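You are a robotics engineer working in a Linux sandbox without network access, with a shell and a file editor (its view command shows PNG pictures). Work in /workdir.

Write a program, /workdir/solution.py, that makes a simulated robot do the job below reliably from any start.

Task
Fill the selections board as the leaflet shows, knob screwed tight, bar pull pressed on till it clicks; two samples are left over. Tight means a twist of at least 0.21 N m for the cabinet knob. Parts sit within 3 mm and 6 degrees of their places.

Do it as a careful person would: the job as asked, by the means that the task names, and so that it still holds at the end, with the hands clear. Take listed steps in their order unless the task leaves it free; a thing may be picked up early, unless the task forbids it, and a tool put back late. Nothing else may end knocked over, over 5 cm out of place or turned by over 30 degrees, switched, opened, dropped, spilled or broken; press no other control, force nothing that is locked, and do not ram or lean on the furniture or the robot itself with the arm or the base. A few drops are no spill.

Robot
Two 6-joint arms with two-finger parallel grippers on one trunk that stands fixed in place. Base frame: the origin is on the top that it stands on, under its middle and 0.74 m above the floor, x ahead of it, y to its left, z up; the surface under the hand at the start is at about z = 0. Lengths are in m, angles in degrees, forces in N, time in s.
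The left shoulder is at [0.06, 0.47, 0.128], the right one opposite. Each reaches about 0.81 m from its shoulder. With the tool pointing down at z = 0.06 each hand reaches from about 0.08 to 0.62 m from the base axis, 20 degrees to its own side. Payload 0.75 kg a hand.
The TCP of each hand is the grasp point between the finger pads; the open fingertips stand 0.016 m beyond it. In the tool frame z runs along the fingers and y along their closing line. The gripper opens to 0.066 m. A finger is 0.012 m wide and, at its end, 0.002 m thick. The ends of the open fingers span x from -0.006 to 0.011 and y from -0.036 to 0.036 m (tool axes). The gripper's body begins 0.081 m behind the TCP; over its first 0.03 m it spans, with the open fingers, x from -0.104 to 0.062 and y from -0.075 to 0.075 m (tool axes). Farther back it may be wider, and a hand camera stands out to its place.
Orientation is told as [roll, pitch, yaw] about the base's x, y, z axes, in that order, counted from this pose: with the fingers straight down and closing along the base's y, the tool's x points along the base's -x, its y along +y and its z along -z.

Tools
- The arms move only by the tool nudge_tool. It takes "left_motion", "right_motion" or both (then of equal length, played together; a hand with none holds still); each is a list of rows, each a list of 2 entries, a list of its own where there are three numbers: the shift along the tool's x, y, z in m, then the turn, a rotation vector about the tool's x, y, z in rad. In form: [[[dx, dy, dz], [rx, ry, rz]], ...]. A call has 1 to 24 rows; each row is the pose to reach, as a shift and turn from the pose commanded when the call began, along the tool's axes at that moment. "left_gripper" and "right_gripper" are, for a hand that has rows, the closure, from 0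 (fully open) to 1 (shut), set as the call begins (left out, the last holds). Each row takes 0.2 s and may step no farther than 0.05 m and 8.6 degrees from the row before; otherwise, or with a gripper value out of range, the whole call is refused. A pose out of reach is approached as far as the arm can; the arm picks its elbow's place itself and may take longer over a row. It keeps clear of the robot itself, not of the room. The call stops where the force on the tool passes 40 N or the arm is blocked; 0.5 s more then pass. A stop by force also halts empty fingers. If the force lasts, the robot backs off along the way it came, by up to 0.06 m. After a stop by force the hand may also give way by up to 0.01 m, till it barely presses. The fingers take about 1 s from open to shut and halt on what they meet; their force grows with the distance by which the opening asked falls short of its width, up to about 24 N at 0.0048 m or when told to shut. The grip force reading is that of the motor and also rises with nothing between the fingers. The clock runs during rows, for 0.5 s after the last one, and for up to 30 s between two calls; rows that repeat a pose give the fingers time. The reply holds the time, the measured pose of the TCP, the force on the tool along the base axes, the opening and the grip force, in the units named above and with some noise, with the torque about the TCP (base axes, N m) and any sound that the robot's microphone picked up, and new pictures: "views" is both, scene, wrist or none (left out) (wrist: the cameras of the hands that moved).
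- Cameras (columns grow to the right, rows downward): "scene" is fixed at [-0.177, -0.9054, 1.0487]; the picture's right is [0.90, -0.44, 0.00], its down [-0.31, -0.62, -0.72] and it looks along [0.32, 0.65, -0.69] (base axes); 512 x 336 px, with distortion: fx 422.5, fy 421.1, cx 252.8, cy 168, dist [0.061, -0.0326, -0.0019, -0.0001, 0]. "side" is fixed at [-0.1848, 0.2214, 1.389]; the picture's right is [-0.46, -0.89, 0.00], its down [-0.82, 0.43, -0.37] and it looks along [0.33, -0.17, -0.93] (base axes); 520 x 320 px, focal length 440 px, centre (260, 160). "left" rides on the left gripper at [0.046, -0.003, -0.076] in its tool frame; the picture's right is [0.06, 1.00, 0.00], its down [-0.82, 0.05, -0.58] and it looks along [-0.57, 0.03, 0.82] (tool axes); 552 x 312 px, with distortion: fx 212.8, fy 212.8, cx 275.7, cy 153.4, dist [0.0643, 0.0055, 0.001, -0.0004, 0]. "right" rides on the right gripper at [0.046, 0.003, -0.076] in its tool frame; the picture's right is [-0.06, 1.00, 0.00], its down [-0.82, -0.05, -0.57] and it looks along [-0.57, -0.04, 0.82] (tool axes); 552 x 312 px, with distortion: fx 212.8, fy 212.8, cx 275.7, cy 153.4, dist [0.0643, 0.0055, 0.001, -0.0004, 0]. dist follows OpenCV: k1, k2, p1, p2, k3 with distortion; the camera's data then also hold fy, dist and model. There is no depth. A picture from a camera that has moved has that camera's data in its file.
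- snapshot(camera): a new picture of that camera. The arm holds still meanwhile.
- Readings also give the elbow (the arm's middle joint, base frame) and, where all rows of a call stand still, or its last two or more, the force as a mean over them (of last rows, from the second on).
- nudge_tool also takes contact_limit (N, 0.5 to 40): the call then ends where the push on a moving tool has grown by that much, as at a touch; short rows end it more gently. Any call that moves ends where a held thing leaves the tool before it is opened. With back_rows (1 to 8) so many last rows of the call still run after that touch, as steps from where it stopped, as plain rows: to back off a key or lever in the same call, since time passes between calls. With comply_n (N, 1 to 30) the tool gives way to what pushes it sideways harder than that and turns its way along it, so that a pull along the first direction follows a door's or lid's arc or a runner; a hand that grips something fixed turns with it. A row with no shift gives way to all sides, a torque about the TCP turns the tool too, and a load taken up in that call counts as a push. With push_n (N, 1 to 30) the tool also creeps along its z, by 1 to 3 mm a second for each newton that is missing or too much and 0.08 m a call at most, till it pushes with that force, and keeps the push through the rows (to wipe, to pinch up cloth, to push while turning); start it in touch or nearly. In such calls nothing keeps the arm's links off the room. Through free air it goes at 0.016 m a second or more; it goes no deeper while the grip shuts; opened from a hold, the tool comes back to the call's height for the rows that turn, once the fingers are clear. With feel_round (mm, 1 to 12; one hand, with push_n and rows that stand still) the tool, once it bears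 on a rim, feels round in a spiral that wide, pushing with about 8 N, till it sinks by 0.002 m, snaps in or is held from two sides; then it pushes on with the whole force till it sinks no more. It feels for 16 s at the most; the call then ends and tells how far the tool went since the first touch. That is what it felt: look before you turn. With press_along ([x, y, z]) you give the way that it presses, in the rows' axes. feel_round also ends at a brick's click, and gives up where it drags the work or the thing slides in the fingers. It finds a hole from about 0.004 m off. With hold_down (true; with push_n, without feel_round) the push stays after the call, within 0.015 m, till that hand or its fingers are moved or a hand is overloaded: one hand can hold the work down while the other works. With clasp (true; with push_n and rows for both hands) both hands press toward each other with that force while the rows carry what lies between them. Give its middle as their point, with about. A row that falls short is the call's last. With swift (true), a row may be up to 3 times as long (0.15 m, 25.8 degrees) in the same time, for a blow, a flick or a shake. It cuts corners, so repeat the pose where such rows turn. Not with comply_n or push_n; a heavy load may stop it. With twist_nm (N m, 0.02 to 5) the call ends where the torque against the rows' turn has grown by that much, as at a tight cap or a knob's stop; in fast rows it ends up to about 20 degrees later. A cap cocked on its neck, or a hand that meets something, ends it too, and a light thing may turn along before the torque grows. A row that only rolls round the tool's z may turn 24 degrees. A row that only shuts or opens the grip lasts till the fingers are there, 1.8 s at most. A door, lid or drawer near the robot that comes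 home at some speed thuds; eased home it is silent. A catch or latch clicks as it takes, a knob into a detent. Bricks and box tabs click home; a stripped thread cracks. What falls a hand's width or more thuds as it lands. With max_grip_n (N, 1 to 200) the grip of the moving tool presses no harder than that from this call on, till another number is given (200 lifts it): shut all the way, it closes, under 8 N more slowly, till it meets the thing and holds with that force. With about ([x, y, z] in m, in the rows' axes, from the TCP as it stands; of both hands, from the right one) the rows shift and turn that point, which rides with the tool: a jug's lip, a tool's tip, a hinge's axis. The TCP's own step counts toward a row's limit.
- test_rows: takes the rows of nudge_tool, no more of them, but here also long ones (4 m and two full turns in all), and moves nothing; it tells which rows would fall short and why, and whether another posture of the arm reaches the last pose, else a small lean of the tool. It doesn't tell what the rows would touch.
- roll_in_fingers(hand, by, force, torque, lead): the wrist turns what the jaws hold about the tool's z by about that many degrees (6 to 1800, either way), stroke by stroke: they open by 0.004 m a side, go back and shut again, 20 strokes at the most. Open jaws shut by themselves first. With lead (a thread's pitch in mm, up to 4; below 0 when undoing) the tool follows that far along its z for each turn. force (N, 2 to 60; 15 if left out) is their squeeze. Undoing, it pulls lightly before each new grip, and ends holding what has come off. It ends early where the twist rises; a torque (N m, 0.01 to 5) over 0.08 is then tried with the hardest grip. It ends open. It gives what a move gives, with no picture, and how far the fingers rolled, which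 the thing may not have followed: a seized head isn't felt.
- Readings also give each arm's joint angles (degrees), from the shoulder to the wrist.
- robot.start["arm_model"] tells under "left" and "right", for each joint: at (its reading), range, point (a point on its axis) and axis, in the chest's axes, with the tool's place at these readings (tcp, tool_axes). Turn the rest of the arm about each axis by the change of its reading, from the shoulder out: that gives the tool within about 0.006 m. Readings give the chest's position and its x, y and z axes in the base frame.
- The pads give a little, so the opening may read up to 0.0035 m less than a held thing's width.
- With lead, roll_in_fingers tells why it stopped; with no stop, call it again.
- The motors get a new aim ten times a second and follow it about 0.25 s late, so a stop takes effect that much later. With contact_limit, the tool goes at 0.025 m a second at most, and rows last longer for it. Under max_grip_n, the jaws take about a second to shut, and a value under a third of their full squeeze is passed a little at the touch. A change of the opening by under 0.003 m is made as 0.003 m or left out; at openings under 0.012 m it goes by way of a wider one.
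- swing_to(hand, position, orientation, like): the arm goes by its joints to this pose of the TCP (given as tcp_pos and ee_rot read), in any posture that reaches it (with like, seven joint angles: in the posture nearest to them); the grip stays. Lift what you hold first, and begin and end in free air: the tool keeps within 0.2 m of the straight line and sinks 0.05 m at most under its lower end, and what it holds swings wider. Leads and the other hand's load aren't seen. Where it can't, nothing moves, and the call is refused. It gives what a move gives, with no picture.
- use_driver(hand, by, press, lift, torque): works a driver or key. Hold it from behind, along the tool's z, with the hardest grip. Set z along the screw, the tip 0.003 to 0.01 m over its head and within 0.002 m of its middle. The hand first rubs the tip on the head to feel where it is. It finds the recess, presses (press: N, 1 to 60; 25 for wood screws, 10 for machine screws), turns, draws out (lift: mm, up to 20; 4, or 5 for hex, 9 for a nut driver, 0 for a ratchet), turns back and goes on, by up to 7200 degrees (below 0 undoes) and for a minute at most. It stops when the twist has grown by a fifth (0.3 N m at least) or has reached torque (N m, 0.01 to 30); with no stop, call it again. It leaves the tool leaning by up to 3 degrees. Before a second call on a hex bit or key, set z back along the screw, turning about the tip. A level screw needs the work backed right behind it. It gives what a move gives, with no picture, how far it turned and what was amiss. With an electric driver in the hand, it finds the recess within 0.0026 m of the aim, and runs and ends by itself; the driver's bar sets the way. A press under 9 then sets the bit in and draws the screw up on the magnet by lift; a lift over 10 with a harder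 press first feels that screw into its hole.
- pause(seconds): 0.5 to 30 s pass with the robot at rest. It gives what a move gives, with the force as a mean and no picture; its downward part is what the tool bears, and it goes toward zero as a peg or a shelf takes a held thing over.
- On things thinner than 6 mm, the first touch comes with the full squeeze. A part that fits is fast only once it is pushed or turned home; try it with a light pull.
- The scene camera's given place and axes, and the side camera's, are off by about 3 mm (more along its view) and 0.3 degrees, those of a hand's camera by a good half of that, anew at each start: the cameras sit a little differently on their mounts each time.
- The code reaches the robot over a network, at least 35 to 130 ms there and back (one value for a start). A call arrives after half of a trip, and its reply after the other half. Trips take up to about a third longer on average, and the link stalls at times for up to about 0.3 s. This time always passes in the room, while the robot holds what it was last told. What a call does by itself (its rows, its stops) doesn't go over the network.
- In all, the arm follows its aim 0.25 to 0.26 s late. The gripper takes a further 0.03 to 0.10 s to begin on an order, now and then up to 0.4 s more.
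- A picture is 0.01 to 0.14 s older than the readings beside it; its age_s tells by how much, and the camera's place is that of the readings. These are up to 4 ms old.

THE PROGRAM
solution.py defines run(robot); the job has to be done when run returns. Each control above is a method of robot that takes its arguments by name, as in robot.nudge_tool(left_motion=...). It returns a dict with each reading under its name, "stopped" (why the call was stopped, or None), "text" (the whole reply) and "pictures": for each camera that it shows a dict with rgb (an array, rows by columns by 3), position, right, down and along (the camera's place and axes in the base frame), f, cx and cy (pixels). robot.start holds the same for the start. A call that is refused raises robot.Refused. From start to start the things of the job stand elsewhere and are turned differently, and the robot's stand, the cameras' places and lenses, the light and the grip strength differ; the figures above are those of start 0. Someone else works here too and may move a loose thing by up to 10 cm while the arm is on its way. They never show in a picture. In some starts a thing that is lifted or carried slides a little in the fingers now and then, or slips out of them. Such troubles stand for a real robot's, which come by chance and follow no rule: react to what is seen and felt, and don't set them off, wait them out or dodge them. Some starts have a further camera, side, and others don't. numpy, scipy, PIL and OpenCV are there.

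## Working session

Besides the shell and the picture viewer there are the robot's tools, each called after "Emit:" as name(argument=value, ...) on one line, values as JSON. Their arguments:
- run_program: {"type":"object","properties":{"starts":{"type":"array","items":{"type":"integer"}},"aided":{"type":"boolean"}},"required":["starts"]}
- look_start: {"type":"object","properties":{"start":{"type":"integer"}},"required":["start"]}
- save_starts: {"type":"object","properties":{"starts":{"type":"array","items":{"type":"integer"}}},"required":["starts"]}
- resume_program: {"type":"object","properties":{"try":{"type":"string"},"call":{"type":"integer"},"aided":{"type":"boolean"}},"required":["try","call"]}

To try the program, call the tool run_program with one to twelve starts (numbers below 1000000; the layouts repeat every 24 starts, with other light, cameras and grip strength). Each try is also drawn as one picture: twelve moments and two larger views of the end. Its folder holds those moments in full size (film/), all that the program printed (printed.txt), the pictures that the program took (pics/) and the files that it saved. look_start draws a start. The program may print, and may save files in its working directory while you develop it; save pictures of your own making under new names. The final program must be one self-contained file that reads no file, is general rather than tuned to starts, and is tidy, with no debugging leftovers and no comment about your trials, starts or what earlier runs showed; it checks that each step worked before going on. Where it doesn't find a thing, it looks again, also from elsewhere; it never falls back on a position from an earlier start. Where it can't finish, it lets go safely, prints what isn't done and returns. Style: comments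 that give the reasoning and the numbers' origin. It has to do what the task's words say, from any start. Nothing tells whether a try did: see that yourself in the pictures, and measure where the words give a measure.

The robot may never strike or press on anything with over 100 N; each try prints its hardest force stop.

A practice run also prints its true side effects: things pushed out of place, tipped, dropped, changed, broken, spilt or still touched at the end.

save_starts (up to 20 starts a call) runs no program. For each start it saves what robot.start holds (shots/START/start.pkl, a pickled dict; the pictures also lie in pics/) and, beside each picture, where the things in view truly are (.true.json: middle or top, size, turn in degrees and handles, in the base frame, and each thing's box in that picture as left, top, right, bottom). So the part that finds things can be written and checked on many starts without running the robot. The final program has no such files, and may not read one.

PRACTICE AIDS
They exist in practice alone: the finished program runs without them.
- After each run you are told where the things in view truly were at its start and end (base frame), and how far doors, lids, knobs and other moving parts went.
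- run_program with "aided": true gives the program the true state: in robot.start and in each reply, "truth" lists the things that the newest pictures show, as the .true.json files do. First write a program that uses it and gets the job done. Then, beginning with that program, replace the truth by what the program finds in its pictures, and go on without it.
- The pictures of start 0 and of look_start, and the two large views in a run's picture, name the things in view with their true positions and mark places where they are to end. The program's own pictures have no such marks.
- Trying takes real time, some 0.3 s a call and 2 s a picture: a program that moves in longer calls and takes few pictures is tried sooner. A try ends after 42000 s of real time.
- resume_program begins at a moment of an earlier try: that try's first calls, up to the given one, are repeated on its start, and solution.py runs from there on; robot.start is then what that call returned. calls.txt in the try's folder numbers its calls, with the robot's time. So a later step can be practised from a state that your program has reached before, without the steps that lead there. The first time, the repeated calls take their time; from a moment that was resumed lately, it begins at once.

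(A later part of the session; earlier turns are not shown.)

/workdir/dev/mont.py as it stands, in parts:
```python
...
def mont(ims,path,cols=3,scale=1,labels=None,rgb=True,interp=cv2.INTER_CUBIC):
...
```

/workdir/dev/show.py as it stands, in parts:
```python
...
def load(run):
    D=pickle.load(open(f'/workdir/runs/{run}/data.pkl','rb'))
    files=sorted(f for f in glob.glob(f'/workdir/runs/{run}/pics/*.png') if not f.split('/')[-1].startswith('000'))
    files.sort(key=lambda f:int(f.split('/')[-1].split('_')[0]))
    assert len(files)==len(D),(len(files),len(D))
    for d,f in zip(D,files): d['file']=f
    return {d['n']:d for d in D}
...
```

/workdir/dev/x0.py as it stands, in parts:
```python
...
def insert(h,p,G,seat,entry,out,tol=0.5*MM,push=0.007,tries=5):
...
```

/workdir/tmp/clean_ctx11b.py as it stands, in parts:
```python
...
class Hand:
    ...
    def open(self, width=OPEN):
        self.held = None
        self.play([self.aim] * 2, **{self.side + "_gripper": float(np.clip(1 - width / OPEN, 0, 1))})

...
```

View /workdir/runs/044_start231/film.png

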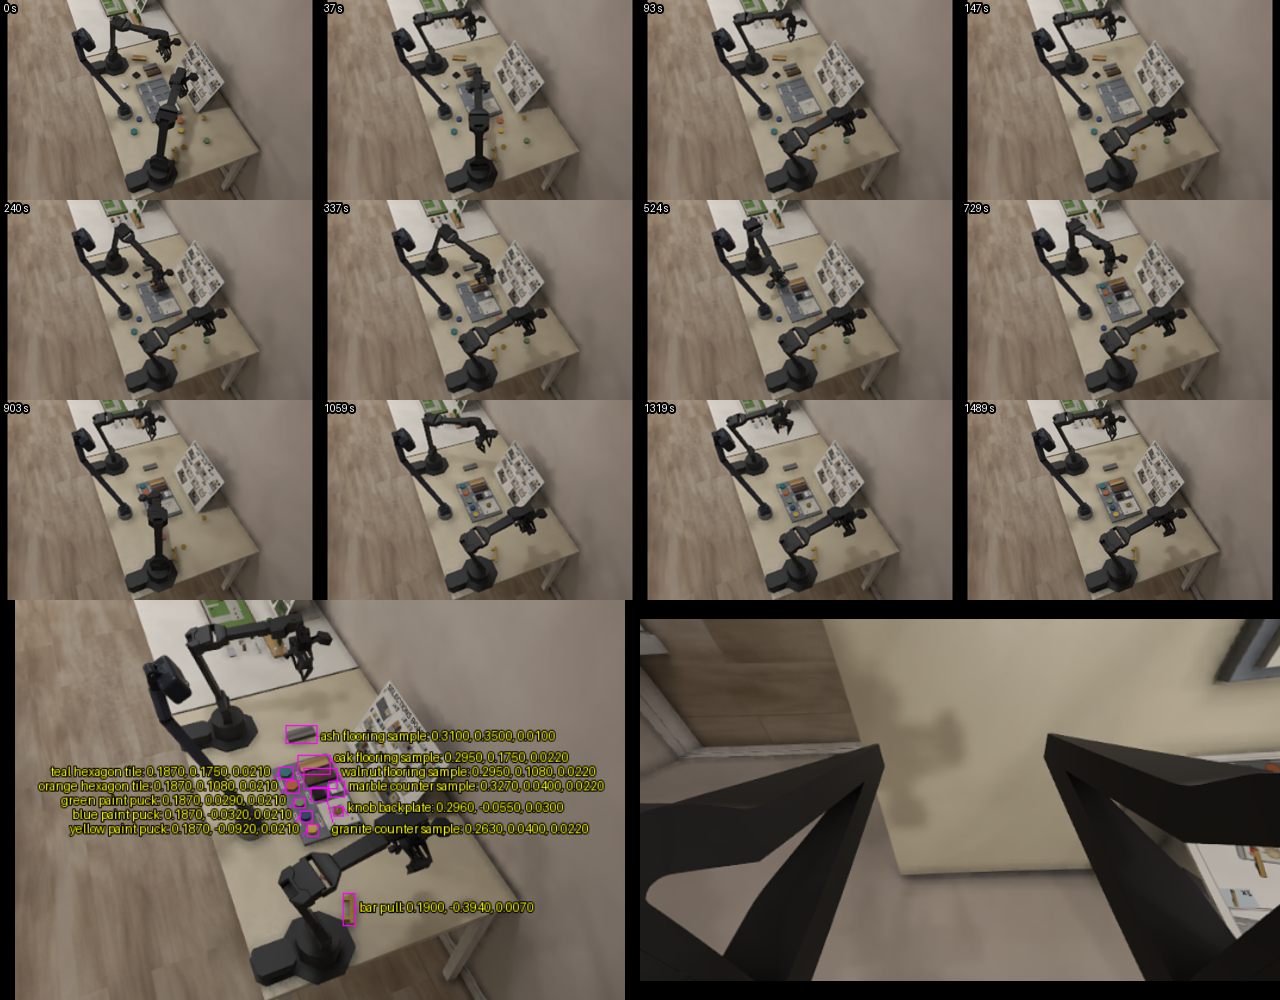

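```bash
cd /workdir && grep -v '#D$' src/60_plan.py
```

```text
# --------------------------------------------------------------------------------------
# Planning: which hand takes a part how, by way of which places, and along which path
# --------------------------------------------------------------------------------------
PAD = np.array([3.8 * MM, 0, TIP])  # midway between the fingertips, in the tool's frame
ROOMY = 40 * MM  # more room than this is not told apart
FIRST_TURN = 255 * DEG  # the wrist's turn that works the knob onto its stud before it is let go


def grid(xs, ys, zs):
    return np.stack(np.meshgrid(xs, ys, zs), axis=-1).reshape(-1, 3) * MM


def finger_points(opening):
    """Points over both fingers, which taper from their feet to a tip of 12 by 2.5 mm."""
    z = np.array([16, 13, 10, 7, 4, 0, -5, -12, -20, -30, -41, -60])
    back, front, thick = (np.interp(z, [-81, -41, 16], sizes)
                          for sizes in ([-35, -23, -2], [35, 26, 10], [42, 31, 2.5]))
    points = np.vstack([np.c_[back + share * (front - back), outer * thick, z] for share, outer in
                        ((0, 0), (0, 1), (0.25, 1), (0.5, 1), (0.75, 1), (1, 1), (1, 0))])
    points = points * MM + [0, opening / 2, 0]
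    return np.vstack([points, points * [1, -1, 1]])


# The gripper's body as the robot's description gives it, its camera, and the wrist behind it.
HOUSING = np.vstack([grid(np.linspace(-104, 62, 9), np.linspace(-75, 75, 8), [-81]),
                     grid([-104, 62], np.linspace(-75, 75, 6), [-111]),
                     grid(np.linspace(-70, 30, 4), [-75, 75], [-111]),
                     grid([32, 58], [-16, 16], [-71]),
                     grid([-70, 0, 62], [-60, 0, 60], [-140]), grid([-45, 0, 45], [-45, 0, 45], [-190])])


def clearance(tools, points, obstacles, overhang=False):
    """For each pose of the tool, how far these points of it stay from the obstacles.

    With overhang, what is lower than all the points does not count. The table is granted
    10 mm: its height is well known, and a part that is set down touches it first."""
    points = apply(tools, points)
    low, high = points.min(axis=1), points.max(axis=1)
    room = np.minimum(low[:, 2] + 10 * MM, ROOMY)
    for body, T in obstacles:
        corners = apply(T, body.corners)
        near = ((low < corners.max(axis=0) + ROOMY) & (high > corners.min(axis=0) - ROOMY)).all(axis=1)
        if overhang:
            near &= low[:, 2] < corners[:, 2].max()
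        local = apply(inverse(T), points[near])
        close = ((local > body.low - ROOMY) & (local < body.high + ROOMY)).all(axis=-1)
        distances = np.full(close.shape, ROOMY)
        distances[close] = body.distances(local[close])
        room[near] = np.minimum(room[near], distances.min(axis=1))
    return room


def shortage(have, want, least):
    """A cost that is 1 at want, grows fast below it and is endless below least."""
    return np.where(have > least, (want / np.maximum(have, least)) ** 2, np.inf)


class Grasp:
    """The tool's pose in a part's frame, what it costs, and whether it can seat the part."""

    def __init__(self, tip, axes, cost=0.0, seats=True, on_tool=PAD):
        self.tool = pose(np.array(tip) * MM - axes @ on_tool, axes)
        self.cost, self.seats = cost, seats


def grasps(part):
    leans = np.array([0, -10, 10, -20, 20, -30, 30, -40, 40]) * DEG
    # Leaning forward costs more: the camera then looks flatly along the table.
    costs = (leans / np.where(leans > 0, 22 * DEG, 30 * DEG)) ** 2
    if part.name != "pull":
        # The fingertips end 3 mm above a recess's rim, and take the knob round its whole head.
        # A slab is held 20 mm off its middle, so that the camera sees both of its ends. Where
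        # there is no room for that, it is taken by either end and brought to a better place.
        places = [(-20, 0), (-42, 3), (42, 3)] if part.period == 180 * DEG else [(0, 0)]
        tip = {"backplate": 4, "knob": 12}.get(part.name, min(part.height / MM - 9, 10))
        yaw = 90 * DEG if part.period == 60 * DEG else 0  # a hexagon's flats face x
        axial = part.name == "knob"  # the wrist has to turn it about its own axis
        return [Grasp([along, 0, tip + 6 * abs(np.sin(lean))], tool_axes(yaw, lean), cost + extra,
                      not extra and abs(lean) < (5 if axial else 35) * DEG, PAD * [not axial, 1, 1])
                for along, extra in places for lean, cost in zip(leans, costs)
                if part.name != "backplate" or abs(lean) < 25 * DEG]
    # Upright, the bar is held off its middle for the same reason.
    found = [Grasp([-16, 0, 21], tool_axes(0, lean), cost) for lean, cost in zip(leans[:3], costs)]
    lying = part.rests[1][:3, :3].T
    for yaw in (0, np.pi):
        found += [Grasp([along, -3 + 6 * abs(np.sin(lean)), 26.5], lying @ tool_axes(yaw, lean),
                        cost + 2 * bool(along), False)
                  for along in (0, -14, 14) for lean, cost in zip(leans[:7], costs)]
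    # To stand it up, the fingers take a post, closing along the bar. Slanting by 36 degrees while
    # it lies and by 54 once it stands, the gripper's body stays just clear of the table.
    slanted = lying @ tool_axes(-90 * DEG, -36 * DEG)
    return found + [Grasp([x / MM, -0.8, 8], slanted, 0.0, False, np.array([-1.3 * MM, 0, TIP]))
                    for x in (-POST, POST)]


class Hold:
    """One hand's fingers round a part that is at pose, and how far they open there."""

    def __init__(self, hand, grasp, pose, opening):
        self.hand, self.grasp, self.pose, self.opening = hand, grasp, pose, opening
        self.tool = pose @ grasp.tool
        self.way = hand.way_up(self.tool)


class Planner:
    RELAY = 3.0  # the cost of putting a part down and taking it up again

    def __init__(self, scene, hands):
        self.scene, self.hands = scene, hands

    def board_in_view(self, hand, tools):
        """How much of the board's pattern the camera sees ahead of the fingers; 1 is plenty."""
        local = apply(inverse(tools @ hand.mount()) @ self.scene.board, BOARD_EDGES.points[::4])
        uv = hand.lens.pixels(local)
        shown = hand.lens.clear(uv) & (uv[..., 1] < hand.lens.centre[1] + 20) & (local[..., 2] > 0)
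        return (shown * (0.1 / np.maximum(local[..., 2], 0.08)) ** 2).sum(axis=1) / 30

    def rate(self, hand, part, tools, at_seat):
        """The cost of each of these poses of the tool, and the opening that suits it."""
        # Approaches begin 65 mm higher, and at 25 mm they still sweep by about 10 mm.
        midway, risen = (pose(tools[:, :3, 3] + height * hand.way_up(tools), tools[:, :3, :3])
                         for height in (25 * MM, 65 * MM))
        costs = shortage(np.minimum(hand.reaches(tools), hand.reaches(risen)), 10 * DEG, 3.5 * DEG)
        # Far out, a jerk of the shoulder moves the tool by 4 mm; a wound wrist makes for long ways.
        far = np.linalg.norm(tools[:, :2, 3] - hand.shoulder[:2], axis=1)
        costs += (np.maximum(far - 0.5, 0) / 0.08) ** 2 + 0.3 * np.nan_to_num(hand.wound(tools) / np.pi) ** 2
        costs += (tools[:, 2, 1] / 0.2) ** 2  # the fingers should close level
        if at_seat and part.name == "knob":
            costs[hand.wound(tools) > 165 * DEG - FIRST_TURN] = np.inf
        openings, some = np.zeros(len(tools)), np.isfinite(costs)
        if some.any():
            tools, obstacles = tools[some], self.scene.obstacles(part)
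            room = np.minimum(*(clearance(T, HOUSING, obstacles) for T in (tools, risen[some])))
            costs[some] += shortage(room, 13 * MM, 6 * MM)
            # The tool swerves by up to 5 mm as it lifts, so the fingers open wide where they can.
            widths = part.width + np.array([18, 12, 8]) * MM
            tight = np.array([shortage(clearance(tools, fingers, obstacles, True), 4 * MM, MM)
                              + shortage(clearance(midway[some], fingers, self.scene.robot), 10 * MM, 4 * MM)
                              for fingers in map(finger_points, widths)]) + [[0], [0.4], [1.2]]
            costs[some] += tight.min(axis=0)
            openings[some] = widths[tight.argmin(axis=0)]
            if at_seat:
                costs[some] += 0.5 / (0.2 + self.board_in_view(hand, tools))
        return costs, openings

    def relay_poses(self, part):
        """A few roomy places, handy for one arm or for both, in every attitude."""
        places, room = self.scene.free_places(part)
        if not len(places):
            return []
        # An arm works best about 0.4 m from its shoulder.
        strain = [abs(np.linalg.norm(places - hand.shoulder[:2], axis=1) - 0.4) for hand in self.hands]
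        chosen = []
        for awkward in strain + [np.maximum(*strain)]:
            merit = np.minimum(room, 70 * MM) - 0.3 * awkward
            for _ in range(2):
                chosen.append(places[merit.argmax()])
                merit[np.linalg.norm(places - chosen[-1], axis=1) < 80 * MM] -= 1
        rests = part.rests[:1] if part.pose[2, 2] > 0.5 else part.rests  # what stands is not laid down
        return [flat_pose(*at, 0, yaw) @ rest for at in np.unique(chosen, axis=0) for rest in rests
                for yaw in np.arange(0, (part.period if rest[2, 2] > 0.5 else 2 * np.pi) or 1e-3, 30 * DEG)]

    def table_of_costs(self, part, poses, ways, seat=None):
        """Costs and openings by pose of the part, way of holding it and twin of that pose."""
        twins = np.array(poses)[:, None] @ part.twins()
        costs, openings = np.full((2, len(poses), len(ways), twins.shape[1]), np.inf)
        for k, (hand, grasp) in enumerate(ways):
            if grasp.seats or not seat:
                rated = self.rate(hand, part, (twins @ grasp.tool).reshape(-1, 4, 4), seat)
                costs[:, k], openings[:, k] = np.reshape(rated, (2, len(poses), -1))
        return twins, costs + np.array([grasp.cost for _, grasp in ways])[:, None], openings

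    def at_seat(self, part, ways):
        # At its seat a part is reckoned 2 mm high: it may drop the last bit.
        seat = shifted(self.scene.board @ self.scene.seat(part), 2 * MM * UP)
        return self.table_of_costs(part, [seat], ways, True)

    def best_at_seat(self, part, choices):
        """The best hold on a seated part with one of these grasps."""
        ways = [(hand, grasp) for hand in self.hands for grasp in choices]
        (twins,), (costs,), (openings,) = self.at_seat(part, ways)
        if np.isinf(costs.min()):
            raise Trouble(f"no hand can get at the {part.name} on the board")
        way, twin = np.unravel_index(costs.argmin(), costs.shape)
        return Hold(*ways[way], shifted(twins[twin], -2 * MM * UP), openings[way, twin])

    def next_move(self, part, possible):
        """The holds at which to take a part and to let it go, and whether that is its seat.

        Holds that the test possible turns down are left out."""
        ways = [(hand, grasp) for hand in self.hands for grasp in grasps(part)]
        tables = [self.table_of_costs(part, [part.pose], ways), self.at_seat(part, ways)]
        relays = self.relay_poses(part)
        tables += [self.table_of_costs(part, relays, ways)] if relays else []
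        twins, costs, openings = (np.concatenate(column) for column in zip(*tables))
        for _ in range(40):
            best = costs.min(axis=2)
            # What is still to pay once the part lies at each pose: 0 is its start and 1 its seat.
            onward = np.where(np.arange(len(best)) == 1, 0.0, np.inf)
            for _ in range(2 * bool(relays)):
                onward[2:] = self.RELAY + (best[2:] + (best + onward[:, None]).min(axis=0)).min(axis=1)
            total = best[0] + best + onward[:, None]
            if np.isinf(total.min()):
                break
            target, way = np.unravel_index(total.argmin(), total.shape)
            holds = []
            for k in (0, target):
                twin = costs[k, way].argmin()
                hold = Hold(*ways[way], twins[k, twin], openings[k, way, twin])
                if not possible(hold):
                    costs[k, way, twin] = np.inf
                    break
                holds.append(hold)
            else:
                return *holds, target == 1
        raise Trouble(f"no hand can take the {part.name} from where it is to its place")

    def way_out(self, hand):
        """The level step, if one is needed, that keeps a part from catching on a neighbour as it rises."""
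        steps = np.c_[np.vstack([[0, 0], regular(13 * MM, 12)]), np.zeros(13)]
        points = np.vstack([finger_points(hand.width), apply(hand.grip, hand.held.body.points)])
        tools = pose(hand.tool[:3, 3] + steps + 5 * MM * UP, hand.tool[:3, :3])
        room = clearance(tools, points, self.scene.obstacles(hand.held), True)
        return steps[room.argmax()] * (room.max() > room[0] + 2 * MM)

    def route(self, hand, goal, then=(), must=False):
        """Rows from where the hand is to goal.

        None if every path is too tight, or if the controller would not go on to the poses then.
        With must, the least tight one will do."""
        if hand.reaches(goal) < 0:
            return None
        points = np.vstack([HOUSING, finger_points(hand.width)[::2]])
        if hand.held:
            points = np.vstack([points, apply(hand.grip, hand.held.body.points[::5])])
        obstacles = self.scene.obstacles(hand.held)
        found, roomy = [], False
        for count, (path, detour) in enumerate(paths(hand, goal)):
            room = clearance(np.array(path), points, obstacles)
            roomy |= room.min() > min(room[0], room[-1], 16 * MM) - 2 * MM
            if must or room.min() > min(room[0], room[-1], 6 * MM) - MM:
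                danger = ((20 * MM / np.maximum(room, MM)) ** 3 - (20 * MM / ROOMY) ** 3).sum()
                found.append((danger + detour, path))
            if roomy and count >= 11:
                break
        for _, path in sorted(found, key=lambda entry: entry[0])[:12 if must else 3]:
            if hand.allowed(path, then):
                return path
        return None


def paths(hand, goal):
    """Ways to goal that go up, across by the joints, and down, each with a cost for its detour.

    Twelve plain ones come first. The others bend at random, for the gripper's wide body may have
    to turn sooner, later or elsewhere so as not to swing into the leaflet or the mast."""
    random = np.random.default_rng(0)
    for bent in [False] + [True] * 6:
        for height in (70 * MM, 100 * MM, 140 * MM, 200 * MM):
            a, b = (highest(hand, T, height) for T in (hand.aim, goal))
            for fold in (0, 0.5, 1):
                if not bent:
                    across = hand.arc(b, a, fold)
                else:
                    first, last = hand.joints_for(np.array([a, b]))
                    q = first + random.uniform(0, 1, 4)[[0, 1, 1, 2, 1, 3]] * (last - first)
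                    q[0] += random.uniform(-1, 1) * 35 * DEG
                    via = hand.tool_at(q + fold * random.uniform() * np.nan_to_num(FOLDED - q))
                    across = hand.arc(via, a) + hand.arc(b, via)
                # The arm trails its aim, so it waits a row at each corner.
                path = hand.line(a, 15 * MM) + across + [b] + hand.line(goal, 15 * MM, b)
                yield path, 20 * height + 2 * fold


def above(tool, height=40 * MM, way=UP):
    return shifted(tool, height * way)


def highest(hand, tool, height):
    """The tool raised to this height, or as far toward it as the arm reaches."""
    poses = pose(tool[:3, 3] + np.linspace(0, max(height - tool[2, 3], 0), 12)[:, None] * UP, tool[:3, :3])
    margins = hand.reaches(poses)
    return poses[np.cumprod(margins > min(2 * DEG, margins[0] - 0.5 * DEG)).sum() - 1]
```

```bash
cd /workdir && sed -n 612,690p runs/044_start231/calls.txt | awk '{printf "%s:%s:%s  ",$1,$2,substr($4,1,5)}'; echo; ls runs/044_start231/pics | awk -F_ '$1>=640 && $1<=760' | grep png | tr '\n' ' '; echo; grep -v '#D$' src/48_scene.py; grep -n -B2 -A45 'def make_parts' src/40_parts.py
```

```text
612:1000.7:nudge  613:1004.7:nudge  614:1008.5:nudge  615:1008.6:snaps  616:1012.7:nudge  617:1016.7:nudge  618:1020.5:nudge  619:1020.6:snaps  620:1024.7:nudge  621:1024.8:snaps  622:1028.9:nudge  623:1029.0:snaps  624:1030.8:nudge  625:1032.4:nudge  626:1032.5:snaps  627:1032.8:test_  628:1034.9:nudge  629:1036.5:nudge  630:1037.4:swing  631:1038.9:nudge  632:1039.0:test_  633:1043.6:nudge  634:1043.7:test_  635:1047.3:nudge  636:1047.4:snaps  637:1048.7:nudge  638:1048.8:test_  639:1052.4:nudge  640:1052.4:snaps  641:1052.7:test_  642:1055.9:nudge  643:1056.0:snaps  644:1056.2:test_  645:1058.6:nudge  646:1058.7:snaps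  647:1058.9:test_  648:1061.5:nudge  649:1061.6:snaps  650:1061.8:test_  651:1064.0:nudge  652:1064.1:snaps  653:1064.3:test_  654:1066.3:nudge  655:1066.5:snaps  656:1066.7:test_  657:1068.7:nudge  658:1068.8:snaps  659:1069.0:test_  660:1073.0:nudge  661:1073.1:snaps  662:1073.3:test_  663:1076.9:nudge  664:1077.0:snaps  665:1077.2:test_  666:1082.4:nudge  667:1084.5:nudge  668:1086.5:nudge  669:1086.7:test_  670:1089.5:nudge  671:1089.6:snaps  672:1089.8:test_  673:1093.2:nudge  674:1093.3:snaps  675:1093.5:test_  676:1095.9:nudge  677:1096.0:snaps  678:1096.2:test_  679:1098.8:nudge  680:1098.9:snaps  681:1099.1:test_  682:1101.4:nudge  683:1101.4:snaps  684:1101.7:test_  685:1103.7:nudge  686:1103.8:snaps  687:1104.0:test_  688:1106.0:nudge  689:1106.0:snaps  690:1106.2:test_  
641_right.png 643_right.png 645_right.png 654_right.png 657_right.png 660_right.png 669_right.png 673_right.png 675_right.png 677_right.png 680_right.png 690_left.png 694_left.png 697_left.png 701_left.png 704_left.png 707_left.png 710_left.png 713_left.png 716_left.png 719_left.png 726_right.png 729_right.png 732_right.png 735_right.png 738_right.png 741_right.png 744_right.png 747_right.png 750_right.png 757_left.png 
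# --------------------------------------------------------------------------------------
# The scene: where everything is. Poses are told in the frame that the board had at first.
# --------------------------------------------------------------------------------------
BOARD_SLAB = Body(prism(rectangle(*BOARD_SIZE), BOARD_TOP), spacing=8 * MM)
DOOR = Body(prism(DOOR_RIM, DOOR_TOP), spacing=5 * MM)
STUD_AND_PINS = Body(prism(STUD + regular(6 * MM, 4), STUD_TOP),
                     *(prism(PINS + [x, 0] + regular(6 * MM, 4), PIN_TOP) for x in (-POST, POST)))

# The robot's own fixed pieces: a mast, and a foot and turret per arm. The foot is a low plate,
# but the controller keeps the hand out of the space over it up to the turret.
MAST = Body(prism(regular(0.105, 12), 0.04), prism(regular(0.07, 12), 0.5), spacing=10 * MM)
ARM_FOOT = Body(prism(regular(0.204, 8), 0.09), prism(regular(0.1, 12), 0.17), spacing=10 * MM)

FOUND = 1.0  # the score of fit_resting from which a part counts as seen; a good view gives 1.6


def overlap(one, other):
    """Whether either of two bodies, each given with its pose, has its middle in or at the other."""
    return any(a.distances(apply(inverse(at_a) @ at_b, b.middle[None]))[0] < 3 * MM
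               for (a, at_a), (b, at_b) in ((one, other), (other, one)))


class Scene:
    def __init__(self, hands):
        self.parts = make_parts()
        self.board = pose()
        self.leaflet = None
        # The arms' ideas of the base differ by up to 15 mm; each one's holds best beside its own foot.
        self.robot = [(MAST, hands[0].base())] + [
            (ARM_FOOT, hand.base() @ pose(hand.chain.shoulder * [1, 1, 0])) for hand in hands]
        self.footholds = []  # where things have been seen to stand on the table
        self.inland = np.zeros(PLAN.shape[:2])  # each cell's distance from anything but sure table

    def seat(self, part):
        """Where a part belongs, in the board's own frame."""
        if part.name in RECESSES:
            return pose([*np.array(RECESSES[part.name][0]) * MM, RECESS_FLOOR])
        return pose({"backplate": [*STUD, STUD_FOOT], "knob": [*STUD, STUD_FOOT + 10 * MM],
                     "pull": [*PINS, DOOR_TOP]}[part.name])

    def seated(self):
        """The bodies that are on the board for good, with their poses in its frame."""
        return [(part.body, self.seat(part)) for part in self.parts.values() if part.seated]

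    def board_bodies(self):
        return [(body, self.board @ T) for body, T in
                [(BOARD_SLAB, pose()), (DOOR, pose()), (STUD_AND_PINS, pose())] + self.seated()]

    def obstacles(self, but=None):
        loose = [(part.body, part.pose) for part in self.parts.values()
                 if part.pose is not None and not part.seated and part is not but]
        leaflet = [] if self.leaflet is None else [(LEAFLET, self.leaflet)]
        return self.robot + self.board_bodies() + loose + leaflet

    def plan_heights(self, bodies):
        """The height of the tallest of these bodies over each cell of the plan."""
        heights = np.zeros(PLAN.shape[:2], np.float32)
        pieces = [apply(T, corners) for body, T in bodies for corners in body.pieces]
        for corners in sorted(pieces, key=lambda corners: corners[:, 2].max()):
            paint_hull(heights, corners, corners[:, 2].max())
        return heights

    def read_survey(self, views):
        """Find the leaflet and all loose parts anew in pictures that cover the table."""
        leaflet, score = locate_leaflet(views)
        if score > 0.3:
            self.leaflet = leaflet
        tall = self.robot + ([] if self.leaflet is None else [(LEAFLET, self.leaflet)])
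        if self.leaflet is not None:
            for view in views:
                hide(view, LEAFLET, self.leaflet)  # it has pictures of the parts on it
        support = self.plan_heights([entry for entry in self.board_bodies() if entry[0] is not STUD_AND_PINS])
        loose = [part for part in self.parts.values() if not part.seated]
        chances = plan_maps(views, {part.colour for part in loose} | {"table"}, support + 16 * MM)
        free = self.plan_heights(tall) == 0
        taken = [(body, self.board @ T) for body, T in self.seated()]
        candidates = []
        for part in loose:
            part.pose = None
            for rest in part.rests:
                for at, yaw in plan_matches(part, rest, chances[part.colour], free, 5):
                    candidates += self.tries_at(part, views, flat_pose(*at, 0, yaw) @ rest, support)
        # The best matches go first, and two parts never share a place.
        for score, part, T in sorted(candidates, key=lambda entry: -entry[0]):
            if (score > FOUND and part.pose is None
                    and not any(overlap((part.body, T), other) for other in taken)):
                part.pose = T
                taken.append((part.body, T))
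        self.map_table(chances["table"])

    def map_table(self, chance):
        """The floor can have the table's colour, so the table is sure only between what stands on it."""
        self.footholds += [T[:3, 3] for _, T in self.obstacles()]
        between = np.zeros(PLAN.shape[:2], np.uint8)
        paint_hull(between, np.array(self.footholds), 1)
        known = cv2.dilate(self.plan_heights(self.obstacles()), np.ones((13, 13), np.uint8)) > 0
        table = known | (cv2.blur(chance, (5, 5)) > 0.35)
        self.inland = between * CELL * cv2.distanceTransform(np.uint8(table), cv2.DIST_L2, 5)

    def free_places(self, part):
        """Places on the table with room for a part, well away from its edges, and that room."""
        free = np.uint8(self.plan_heights(self.obstacles(part)) == 0)
        room = np.minimum(CELL * cv2.distanceTransform(free, cv2.DIST_L2, 5), self.inland - 40 * MM)
        room = room[::8, ::8] - np.linalg.norm(part.body.corners[:, :2], axis=1).max()
        return PLAN[::8, ::8][room > 10 * MM], room[room > 10 * MM]

    def tries_at(self, part, views, T, support):
        """Fits of a part near T: level on the table, and at any height and tilt on the board."""
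        middle = apply(T, part.body.middle[None])[0]
        near = np.linalg.norm(PLAN - middle[:2], axis=-1) < 20 * MM
        under = support[near]
        starts = [shifted(T, UP * under[abs(under - height) < 6 * MM].max())
                  for height in np.unique(np.round(under, 2))]
        if np.ptp(under) > 10 * MM:  # it may have slid off the step and lean against it
            uphill = unit((under - under.mean()) @ PLAN[near])
            leaning = moved(T, [0, 0, 0, *30 * DEG * np.cross([*uphill, 0], UP)], middle)
            starts += [shifted(leaning, UP * (under.min() - part.lowest(leaning)))]
        tries = []
        for start in starts:
            chosen = best_views(views, apply(start, part.body.middle[None])[0])
            found, score = fit_resting(part, chosen, start, 4 * MM, 8 * DEG if under.any() else 0)
            # A wrong shape fits by sinking into the table; a right one is within 2 mm of it.
            tries.append((score - (min(part.lowest(found), 0) / (10 * MM)) ** 2, part, found))
        return tries


168-
169-
170:def make_parts():
171-    # The bevels are those with which fits of seated parts come out at their true height.
172-    slab = Body(bevelled(rectangle(110 * MM, 46 * MM), 19 * MM, 0.4 * MM))
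173-    square = Body(bevelled(rectangle(45 * MM, 45 * MM), 20 * MM, 0.8 * MM))
174-    hexagon = Body(bevelled(regular(42 * MM, 6), 18 * MM, 0.8 * MM))
175-    puck = Body(bevelled(disc(38 * MM), 18 * MM, 1.2 * MM))
176-    plate = Body(prism(disc(34 * MM), 10 * MM))
177-    head = [(disc(across * MM), z * MM) for across, z in ((30, 15.5), (32, 17.5), (32, 25.6), (26.3, 29))]
178-    knob = Body(prism(disc(17.2 * MM), 16 * MM), stack(*head))
179-    pull = Body(bevelled(rectangle(100 * MM, 12.2 * MM), 33 * MM, 1.1 * MM, 20.2 * MM),
180-                *(prism(rectangle(12.8 * MM, 12.8 * MM) + [x, 0], 22 * MM) for x in (-POST, POST)),
181-                spacing=np.array([2.5, 0.7, 2.5]) * MM)  # its short ends have to count in a fit, too
182-    on_its_side = pose([0, 16.5 * MM, 6.5 * MM], turn(0, 90 * DEG))
183-    toppled = pose([-16 * MM, 0, 8.6 * MM], turn(1, 69 * DEG))  # on the rims of its stem and head
184-    parts = ([Part(name, name, slab, 180 * DEG, 46 * MM) for name in ("oak", "walnut", "ash")]
185-             + [Part(name, name, square, 90 * DEG, 45 * MM) for name in ("marble", "granite")]
186-             + [Part(name, name, hexagon, 60 * DEG, 42 * MM) for name in ("teal", "orange")]
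187-             + [Part(name, name, puck, 0, 38 * MM) for name in ("green", "blue", "yellow", "pink")]
188-             + [Part("backplate", "brass", plate, 0, 34 * MM),
189-                Part("knob", "brass", knob, 0, 32 * MM, (pose(), toppled)),
190-                Part("pull", "brass", pull, 180 * DEG, 13 * MM, (pose(), on_its_side))])
191-    return {part.name: part for part in parts}
192-
193-
194-def stepped(T, frame, steps):
195-    """T after steps that are told in, and turn about the origin of, frame."""
196-    return frame @ moved(pose(), steps) @ inverse(frame) @ T
197-
198-
199-def seen_edges(part, view, T):
200-    return part.body.edges(apply(inverse(T), view.pose[None, :3, 3])[0])
201-
202-
203-def colour_scores(part, views, T, poses):
204-    """For poses near T: is the part's colour just inside its top and not just outside its outline?
205-
206-    The sides don't count: they lie in shade or mirror the table."""
207-    sums, counts, sizes = np.zeros((2, len(poses))), np.zeros((2, len(poses))), np.zeros((2, 1))
208-    for view in views:
209-        eye = apply(inverse(T), view.pose[None, :3, 3])[0]
210-        gap = 2.2 * np.linalg.norm(eye) / view.focal[0]  # 2.2 px clear an edge's blur
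211-        edges = part.body.edges(eye)
212-        outside = (edges.points + gap * edges.outward)[edges.labels == 1]
213-        for k, points in enumerate((part.body.tops(eye, T[2, :3], gap), outside)):
214-            if len(points):
215-                uv = view.pixels(apply(inverse(view.pose) @ poses, points))
```

```bash
cd /workdir && cat > tmp/v231.py <<'E'
import sys,json,cv2,numpy as np,glob
sys.path.insert(0,'dev');from mont import mont
d='runs/044_start231/pics/';P=np.array([0.497,-0.177,0.017])
ims=[];lab=[]
for n in (675,677,680,726,729,732,735,738):
    im=cv2.imread(f'{d}{n}_right.png');ims.append(im);lab.append(n)
mont(ims,'tmp/a.png',cols=2,labels=lab,rgb=False)
print(open(d+'729_right.json').read()[:600])
E
python3 tmp/v231.py
```

```text
{"position": [0.3623, -0.3612, 0.3364], "right": [-0.2033, 0.9791, 0.0037], "down": [0.6647, 0.1352, 0.7347], "along": [0.7189, 0.1519, -0.6783], "f": 212.8, "cx": 275.7, "cy": 153.4, "fy": 212.8, "dist": [0.0643, 0.0055, 0.001, -0.0004, 0], "model": "radial", "age_s": 0.042}
```

View /workdir/tmp/a.png

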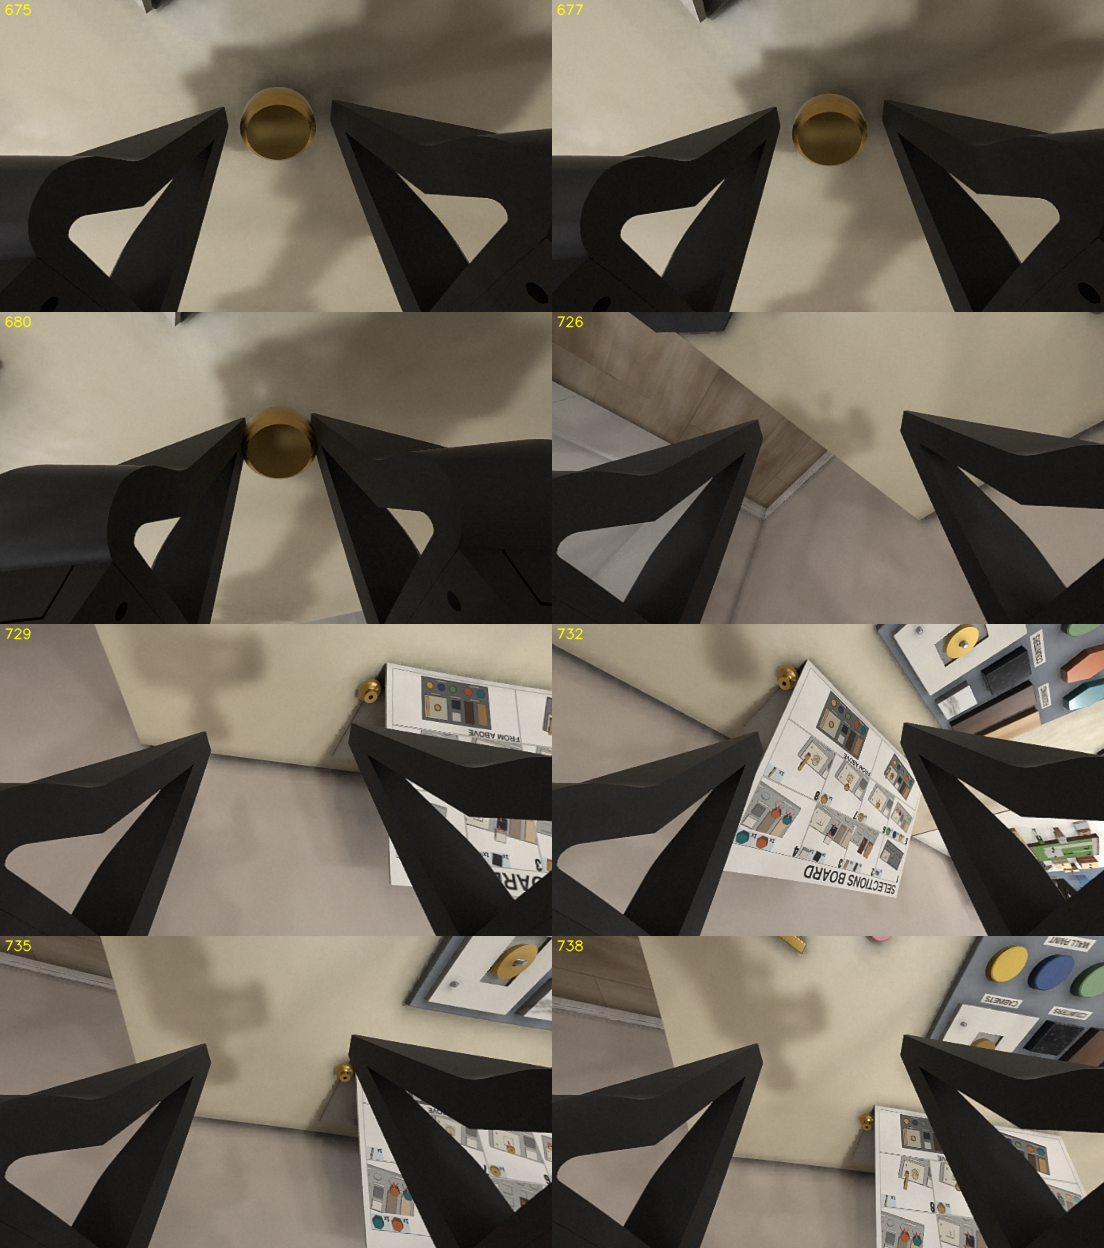

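```bash
cd /workdir && cat > tmp/v231.py <<'E'
import sys,json,cv2,numpy as np,glob
sys.path.insert(0,'dev');from mont import mont
d='runs/044_start231/pics/';P=np.array([0.497,-0.177,0.017])
ims=[];lab=[]
for n,(u,v) in ((729,(370,67)),(732,(235,55)),(735,(345,136)),(738,(315,186))):
    im=cv2.imread(f'{d}{n}_right.png');ims.append(im[v-35:v+45,u-40:u+40]);lab.append(n)
mont(ims,'tmp/a.png',cols=2,labels=lab,rgb=False,scale=6)
E
python3 tmp/v231.py; grep -n -B1 -A28 '^LEAFLET' src/*.py | cut -c1-170 | head -70
```

```text
src/45_search.py-5-# under the middle of the sheet's lower edge; the body is the whole tent.
src/45_search.py:6:LEAFLET_WIDTH, LEAFLET_SLOPE = 0.42, np.array([0.132, 0.0, 0.265])
src/45_search.py:7:LEAFLET = Body(stack((rectangle(0.193, LEAFLET_WIDTH) + [0.0965, 0], 0),
src/45_search.py-8-                     (rectangle(2 * MM, LEAFLET_WIDTH) + LEAFLET_SLOPE[:2], LEAFLET_SLOPE[2])),
src/45_search.py-9-               spacing=10 * MM)
src/45_search.py-10-
src/45_search.py-11-CELL = 3 * MM
src/45_search.py-12-PLAN = np.stack(np.meshgrid(np.arange(-0.42, 0.44, CELL), np.arange(-0.68, 0.68, CELL),
src/45_search.py-13-                            indexing="ij"), axis=-1)
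src/45_search.py-14-
src/45_search.py-15-
src/45_search.py-16-def paint_hull(plan, points, value):
src/45_search.py-17-    cells = np.round((points[:, :2] - PLAN[0, 0])[:, ::-1] / CELL).astype(np.int32)
src/45_search.py-18-    cv2.fillConvexPoly(plan, cv2.convexHull(cells), float(value))
src/45_search.py-19-
src/45_search.py-20-
src/45_search.py-21-def locate_leaflet(views):
src/45_search.py-22-    """The leaflet's pose, from where white paper meets the table, and how well that shows."""
src/45_search.py-23-    slope, across = unit(LEAFLET_SLOPE), np.linspace(-0.2, 0.2, 30)
src/45_search.py-24-    rising = np.linspace(0.01, 0.2, 14)
src/45_search.py-25-    border = np.vstack([np.c_[0 * across, across, 0 * across]]
src/45_search.py-26-                       + [rising[:, None] * slope + [0, side * LEAFLET_WIDTH / 2, 0] for side in (-1, 1)])
src/45_search.py-27-    inward = np.repeat([slope, [0, 1, 0], [0, -1, 0]], [30, 14, 14], axis=0)
src/45_search.py-28-    guess = flat_pose(0.19, 0, 0, 0)  # only the middle of the search, which spans the whole table
src/45_search.py-29-
src/45_search.py-30-    def score(steps, number):
src/45_search.py-31-        poses = moved(guess, steps @ np.eye(6)[[0, 1, 5]])
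src/45_search.py-32-        depth = max(3 * MM, 20 * MM * 0.6**number)
src/45_search.py-33-        sums, counts = np.zeros((2, len(steps), len(border)))
src/45_search.py-34-        for view in views:
src/45_search.py-35-            inner, outer = (view.project(apply(poses, border + k * depth * inward)) for k in (1, -1))
```

View /workdir/tmp/a.png

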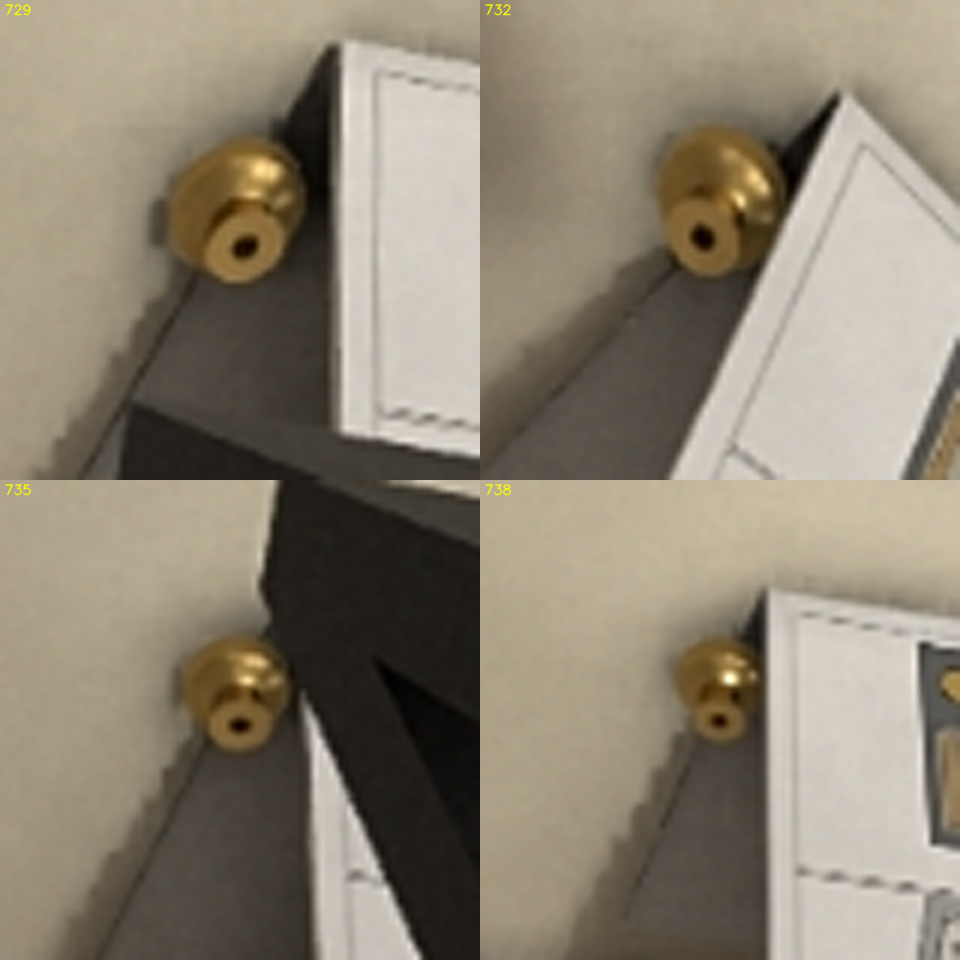

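```bash
cd /workdir && cat runs/0[2-4]*/printed.txt | grep -E '^[a-z]+: ' | sed -E 's/^[a-z]+: //; s/\b(oak|walnut)\b/slab/; s/\b(marble|granite)\b/square/; s/\b(teal|orange)\b/hex/; s/\b(green|blue|yellow)\b/puck/' | cut -c1-80 | sort | uniq -c | sort -rn | head -40; grep -l 'knob has slipped' runs/*/printed.txt; sed -n 835,880p runs/044_start227/calls.txt | awk '{printf "%s:%s:%s  ",$1,$2,substr($4,1,5)}'; echo; python3 - <<'E'
import os
fs=sorted((int(f.split('_')[0]),f) for f in os.listdir('/workdir/runs/044_start227/pics') if f.endswith('png'))
print([f for n,f in fs if 860<n<960])
E
```

```text
     16 the square is not where it was
     11 no hand can take the hex from where it is to its place
      9 the knob is not where it was
      8 the left arm was stopped: it fell short
      7 the pull has slipped out of the fingers
      7 the knob does not go into its place
      6 the knob has slipped out of the fingers
      6 the hex is not where it was
      6 the hex has slipped out of the fingers
      6 the backplate has tipped in the fingers
      6 no hand can take the backplate from where it is to its place
      5 the slab is not where it was
      5 the pull is not where it was
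      5 no hand can take the slab from where it is to its place
      5 no hand can take the knob from where it is to its place
      4 the square has slipped out of the fingers
      4 the slab has slipped out of the fingers
      4 the pull has not clicked
      4 the left arm finds no clear way
      4 the fingers do not get down round the knob
      3 the right arm was stopped: it fell short
      3 the puck is not where it was
      3 the puck has slipped out of the fingers
      3 a pose is out of the right arm's reach
      2 the right arm could not follow a path
      2 the fingers have not got hold of the knob
      2 the fingers do not get down round the slab
      2 the board does not show as expected
      2 the backplate has slipped out of the fingers
      1 the right arm was stopped: stopped in row 17 (right hand): the force on the tool
      1 the right arm finds no clear way
      1 the puck does not go into its place
      1 the left arm could not follow a path
      1 the knob has not stayed at its place
      1 the hex has tipped in the fingers
      1 the backplate is not where it was
      1 no hand can take the square from where it is to its place
      1 a pose is out of the left arm's reach
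runs/022_start5/printed.txt
runs/022_start9/printed.txt
runs/024_start12/printed.txt
runs/028_start50/printed.txt
runs/044_start231/printed.txt
835:1486.7:nudge  836:1486.8:snaps  837:1488.5:test_  838:1488.5:test_  839:1489.7:nudge  840:1489.8:test_  841:1494.9:nudge  842:1496.9:nudge  843:1500.8:nudge  844:1500.8:snaps  845:1502.7:nudge  846:1504.2:test_  847:1504.3:test_  848:1505.3:nudge  849:1505.3:test_  850:1506.9:nudge  851:1510.7:nudge  852:1510.7:snaps  853:1514.8:nudge  854:1518.7:nudge  855:1522.7:nudge  856:1522.7:snaps  857:1526.8:nudge  858:1526.8:snaps  859:1530.9:nudge  860:1531.0:snaps  861:1535.1:nudge  862:1536.2:nudge  863:1537.1:swing  864:1538.4:nudge  865:1538.5:test_  866:1541.2:nudge  867:1541.3:test_  868:1544.9:nudge  869:1544.9:snaps  870:1546.1:nudge  871:1546.1:test_  872:1549.7:nudge  873:1549.7:snaps  874:1549.9:test_  875:1553.0:nudge  876:1553.1:snaps  877:1553.2:test_  878:1555.6:nudge  879:1555.6:snaps  880:1555.8:test_  
['894_right.png', '897_right.png', '905_right.png', '913_right.png', '917_right.png', '919_right.png', '921_right.png', '931_left.png', '935_left.png', '938_left.png', '941_left.png', '944_left.png', '947_left.png', '950_left.png', '953_left.png', '956_left.png', '959_left.png']
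```

```bash
cd /workdir && python3 - <<'E'
import sys,json,cv2,numpy as np
sys.path.insert(0,'dev');from mont import mont
d='runs/044_start227/pics/'
import os
fs=sorted((int(f.split('_')[0]),f) for f in os.listdir(d) if f.endswith('png'))
sel=[(n,f) for n,f in fs if 880<n<925][-6:]
for n,f in sel:
    j=json.load(open(d+f.replace('png','json')));print(n,j['position'],j['along'])
mont([cv2.imread(d+f) for n,f in sel],'tmp/a.png',cols=2,labels=[n for n,f in sel],rgb=False)
E
for r in runs/022_start5 runs/022_start9 runs/024_start12 runs/028_start50; do echo $r; cat $r/printed.txt | cut -c1-110; done
```

```text
897 [0.4629, -0.131, 0.1971] [-0.5873, 0.1504, -0.7953]
905 [0.2343, -0.441, 0.1318] [-0.0338, -0.0221, -0.9992]
913 [0.2409, -0.4489, 0.1261] [-0.0418, -0.0223, -0.9988]
917 [0.232, -0.4491, 0.1144] [-0.0445, -0.0224, -0.9987]
919 [0.2305, -0.4481, 0.1139] [-0.0381, -0.0223, -0.999]
921 [0.2302, -0.4478, 0.1139] [-0.0348, -0.0243, -0.9991]
runs/022_start5
knob: the knob has slipped out of the fingers
knob: the knob does not go into its place
knob: the knob is not where it was
knob: the fingers do not get down round the knob
knob: the knob is not where it was
Giving up: the knob could not be fitted, and the later steps have to wait for it
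Not done: knob, pull
calls 569 t 881.2
runs/022_start9
knob: the knob has slipped out of the fingers
knob: the board does not show as expected
knob: the board does not show as expected
knob: the knob is not where it was
knob: the knob has slipped out of the fingers
Giving up: the knob could not be fitted, and the later steps have to wait for it
Not done: knob, pull
calls 531 t 777.7
runs/024_start12
knob: the knob has slipped out of the fingers
The board is filled.
calls 500 t 956.6
runs/028_start50
orange: the orange is not where it was
knob: the knob has slipped out of the fingers
The board is filled.
calls 903 t 1582.4
```

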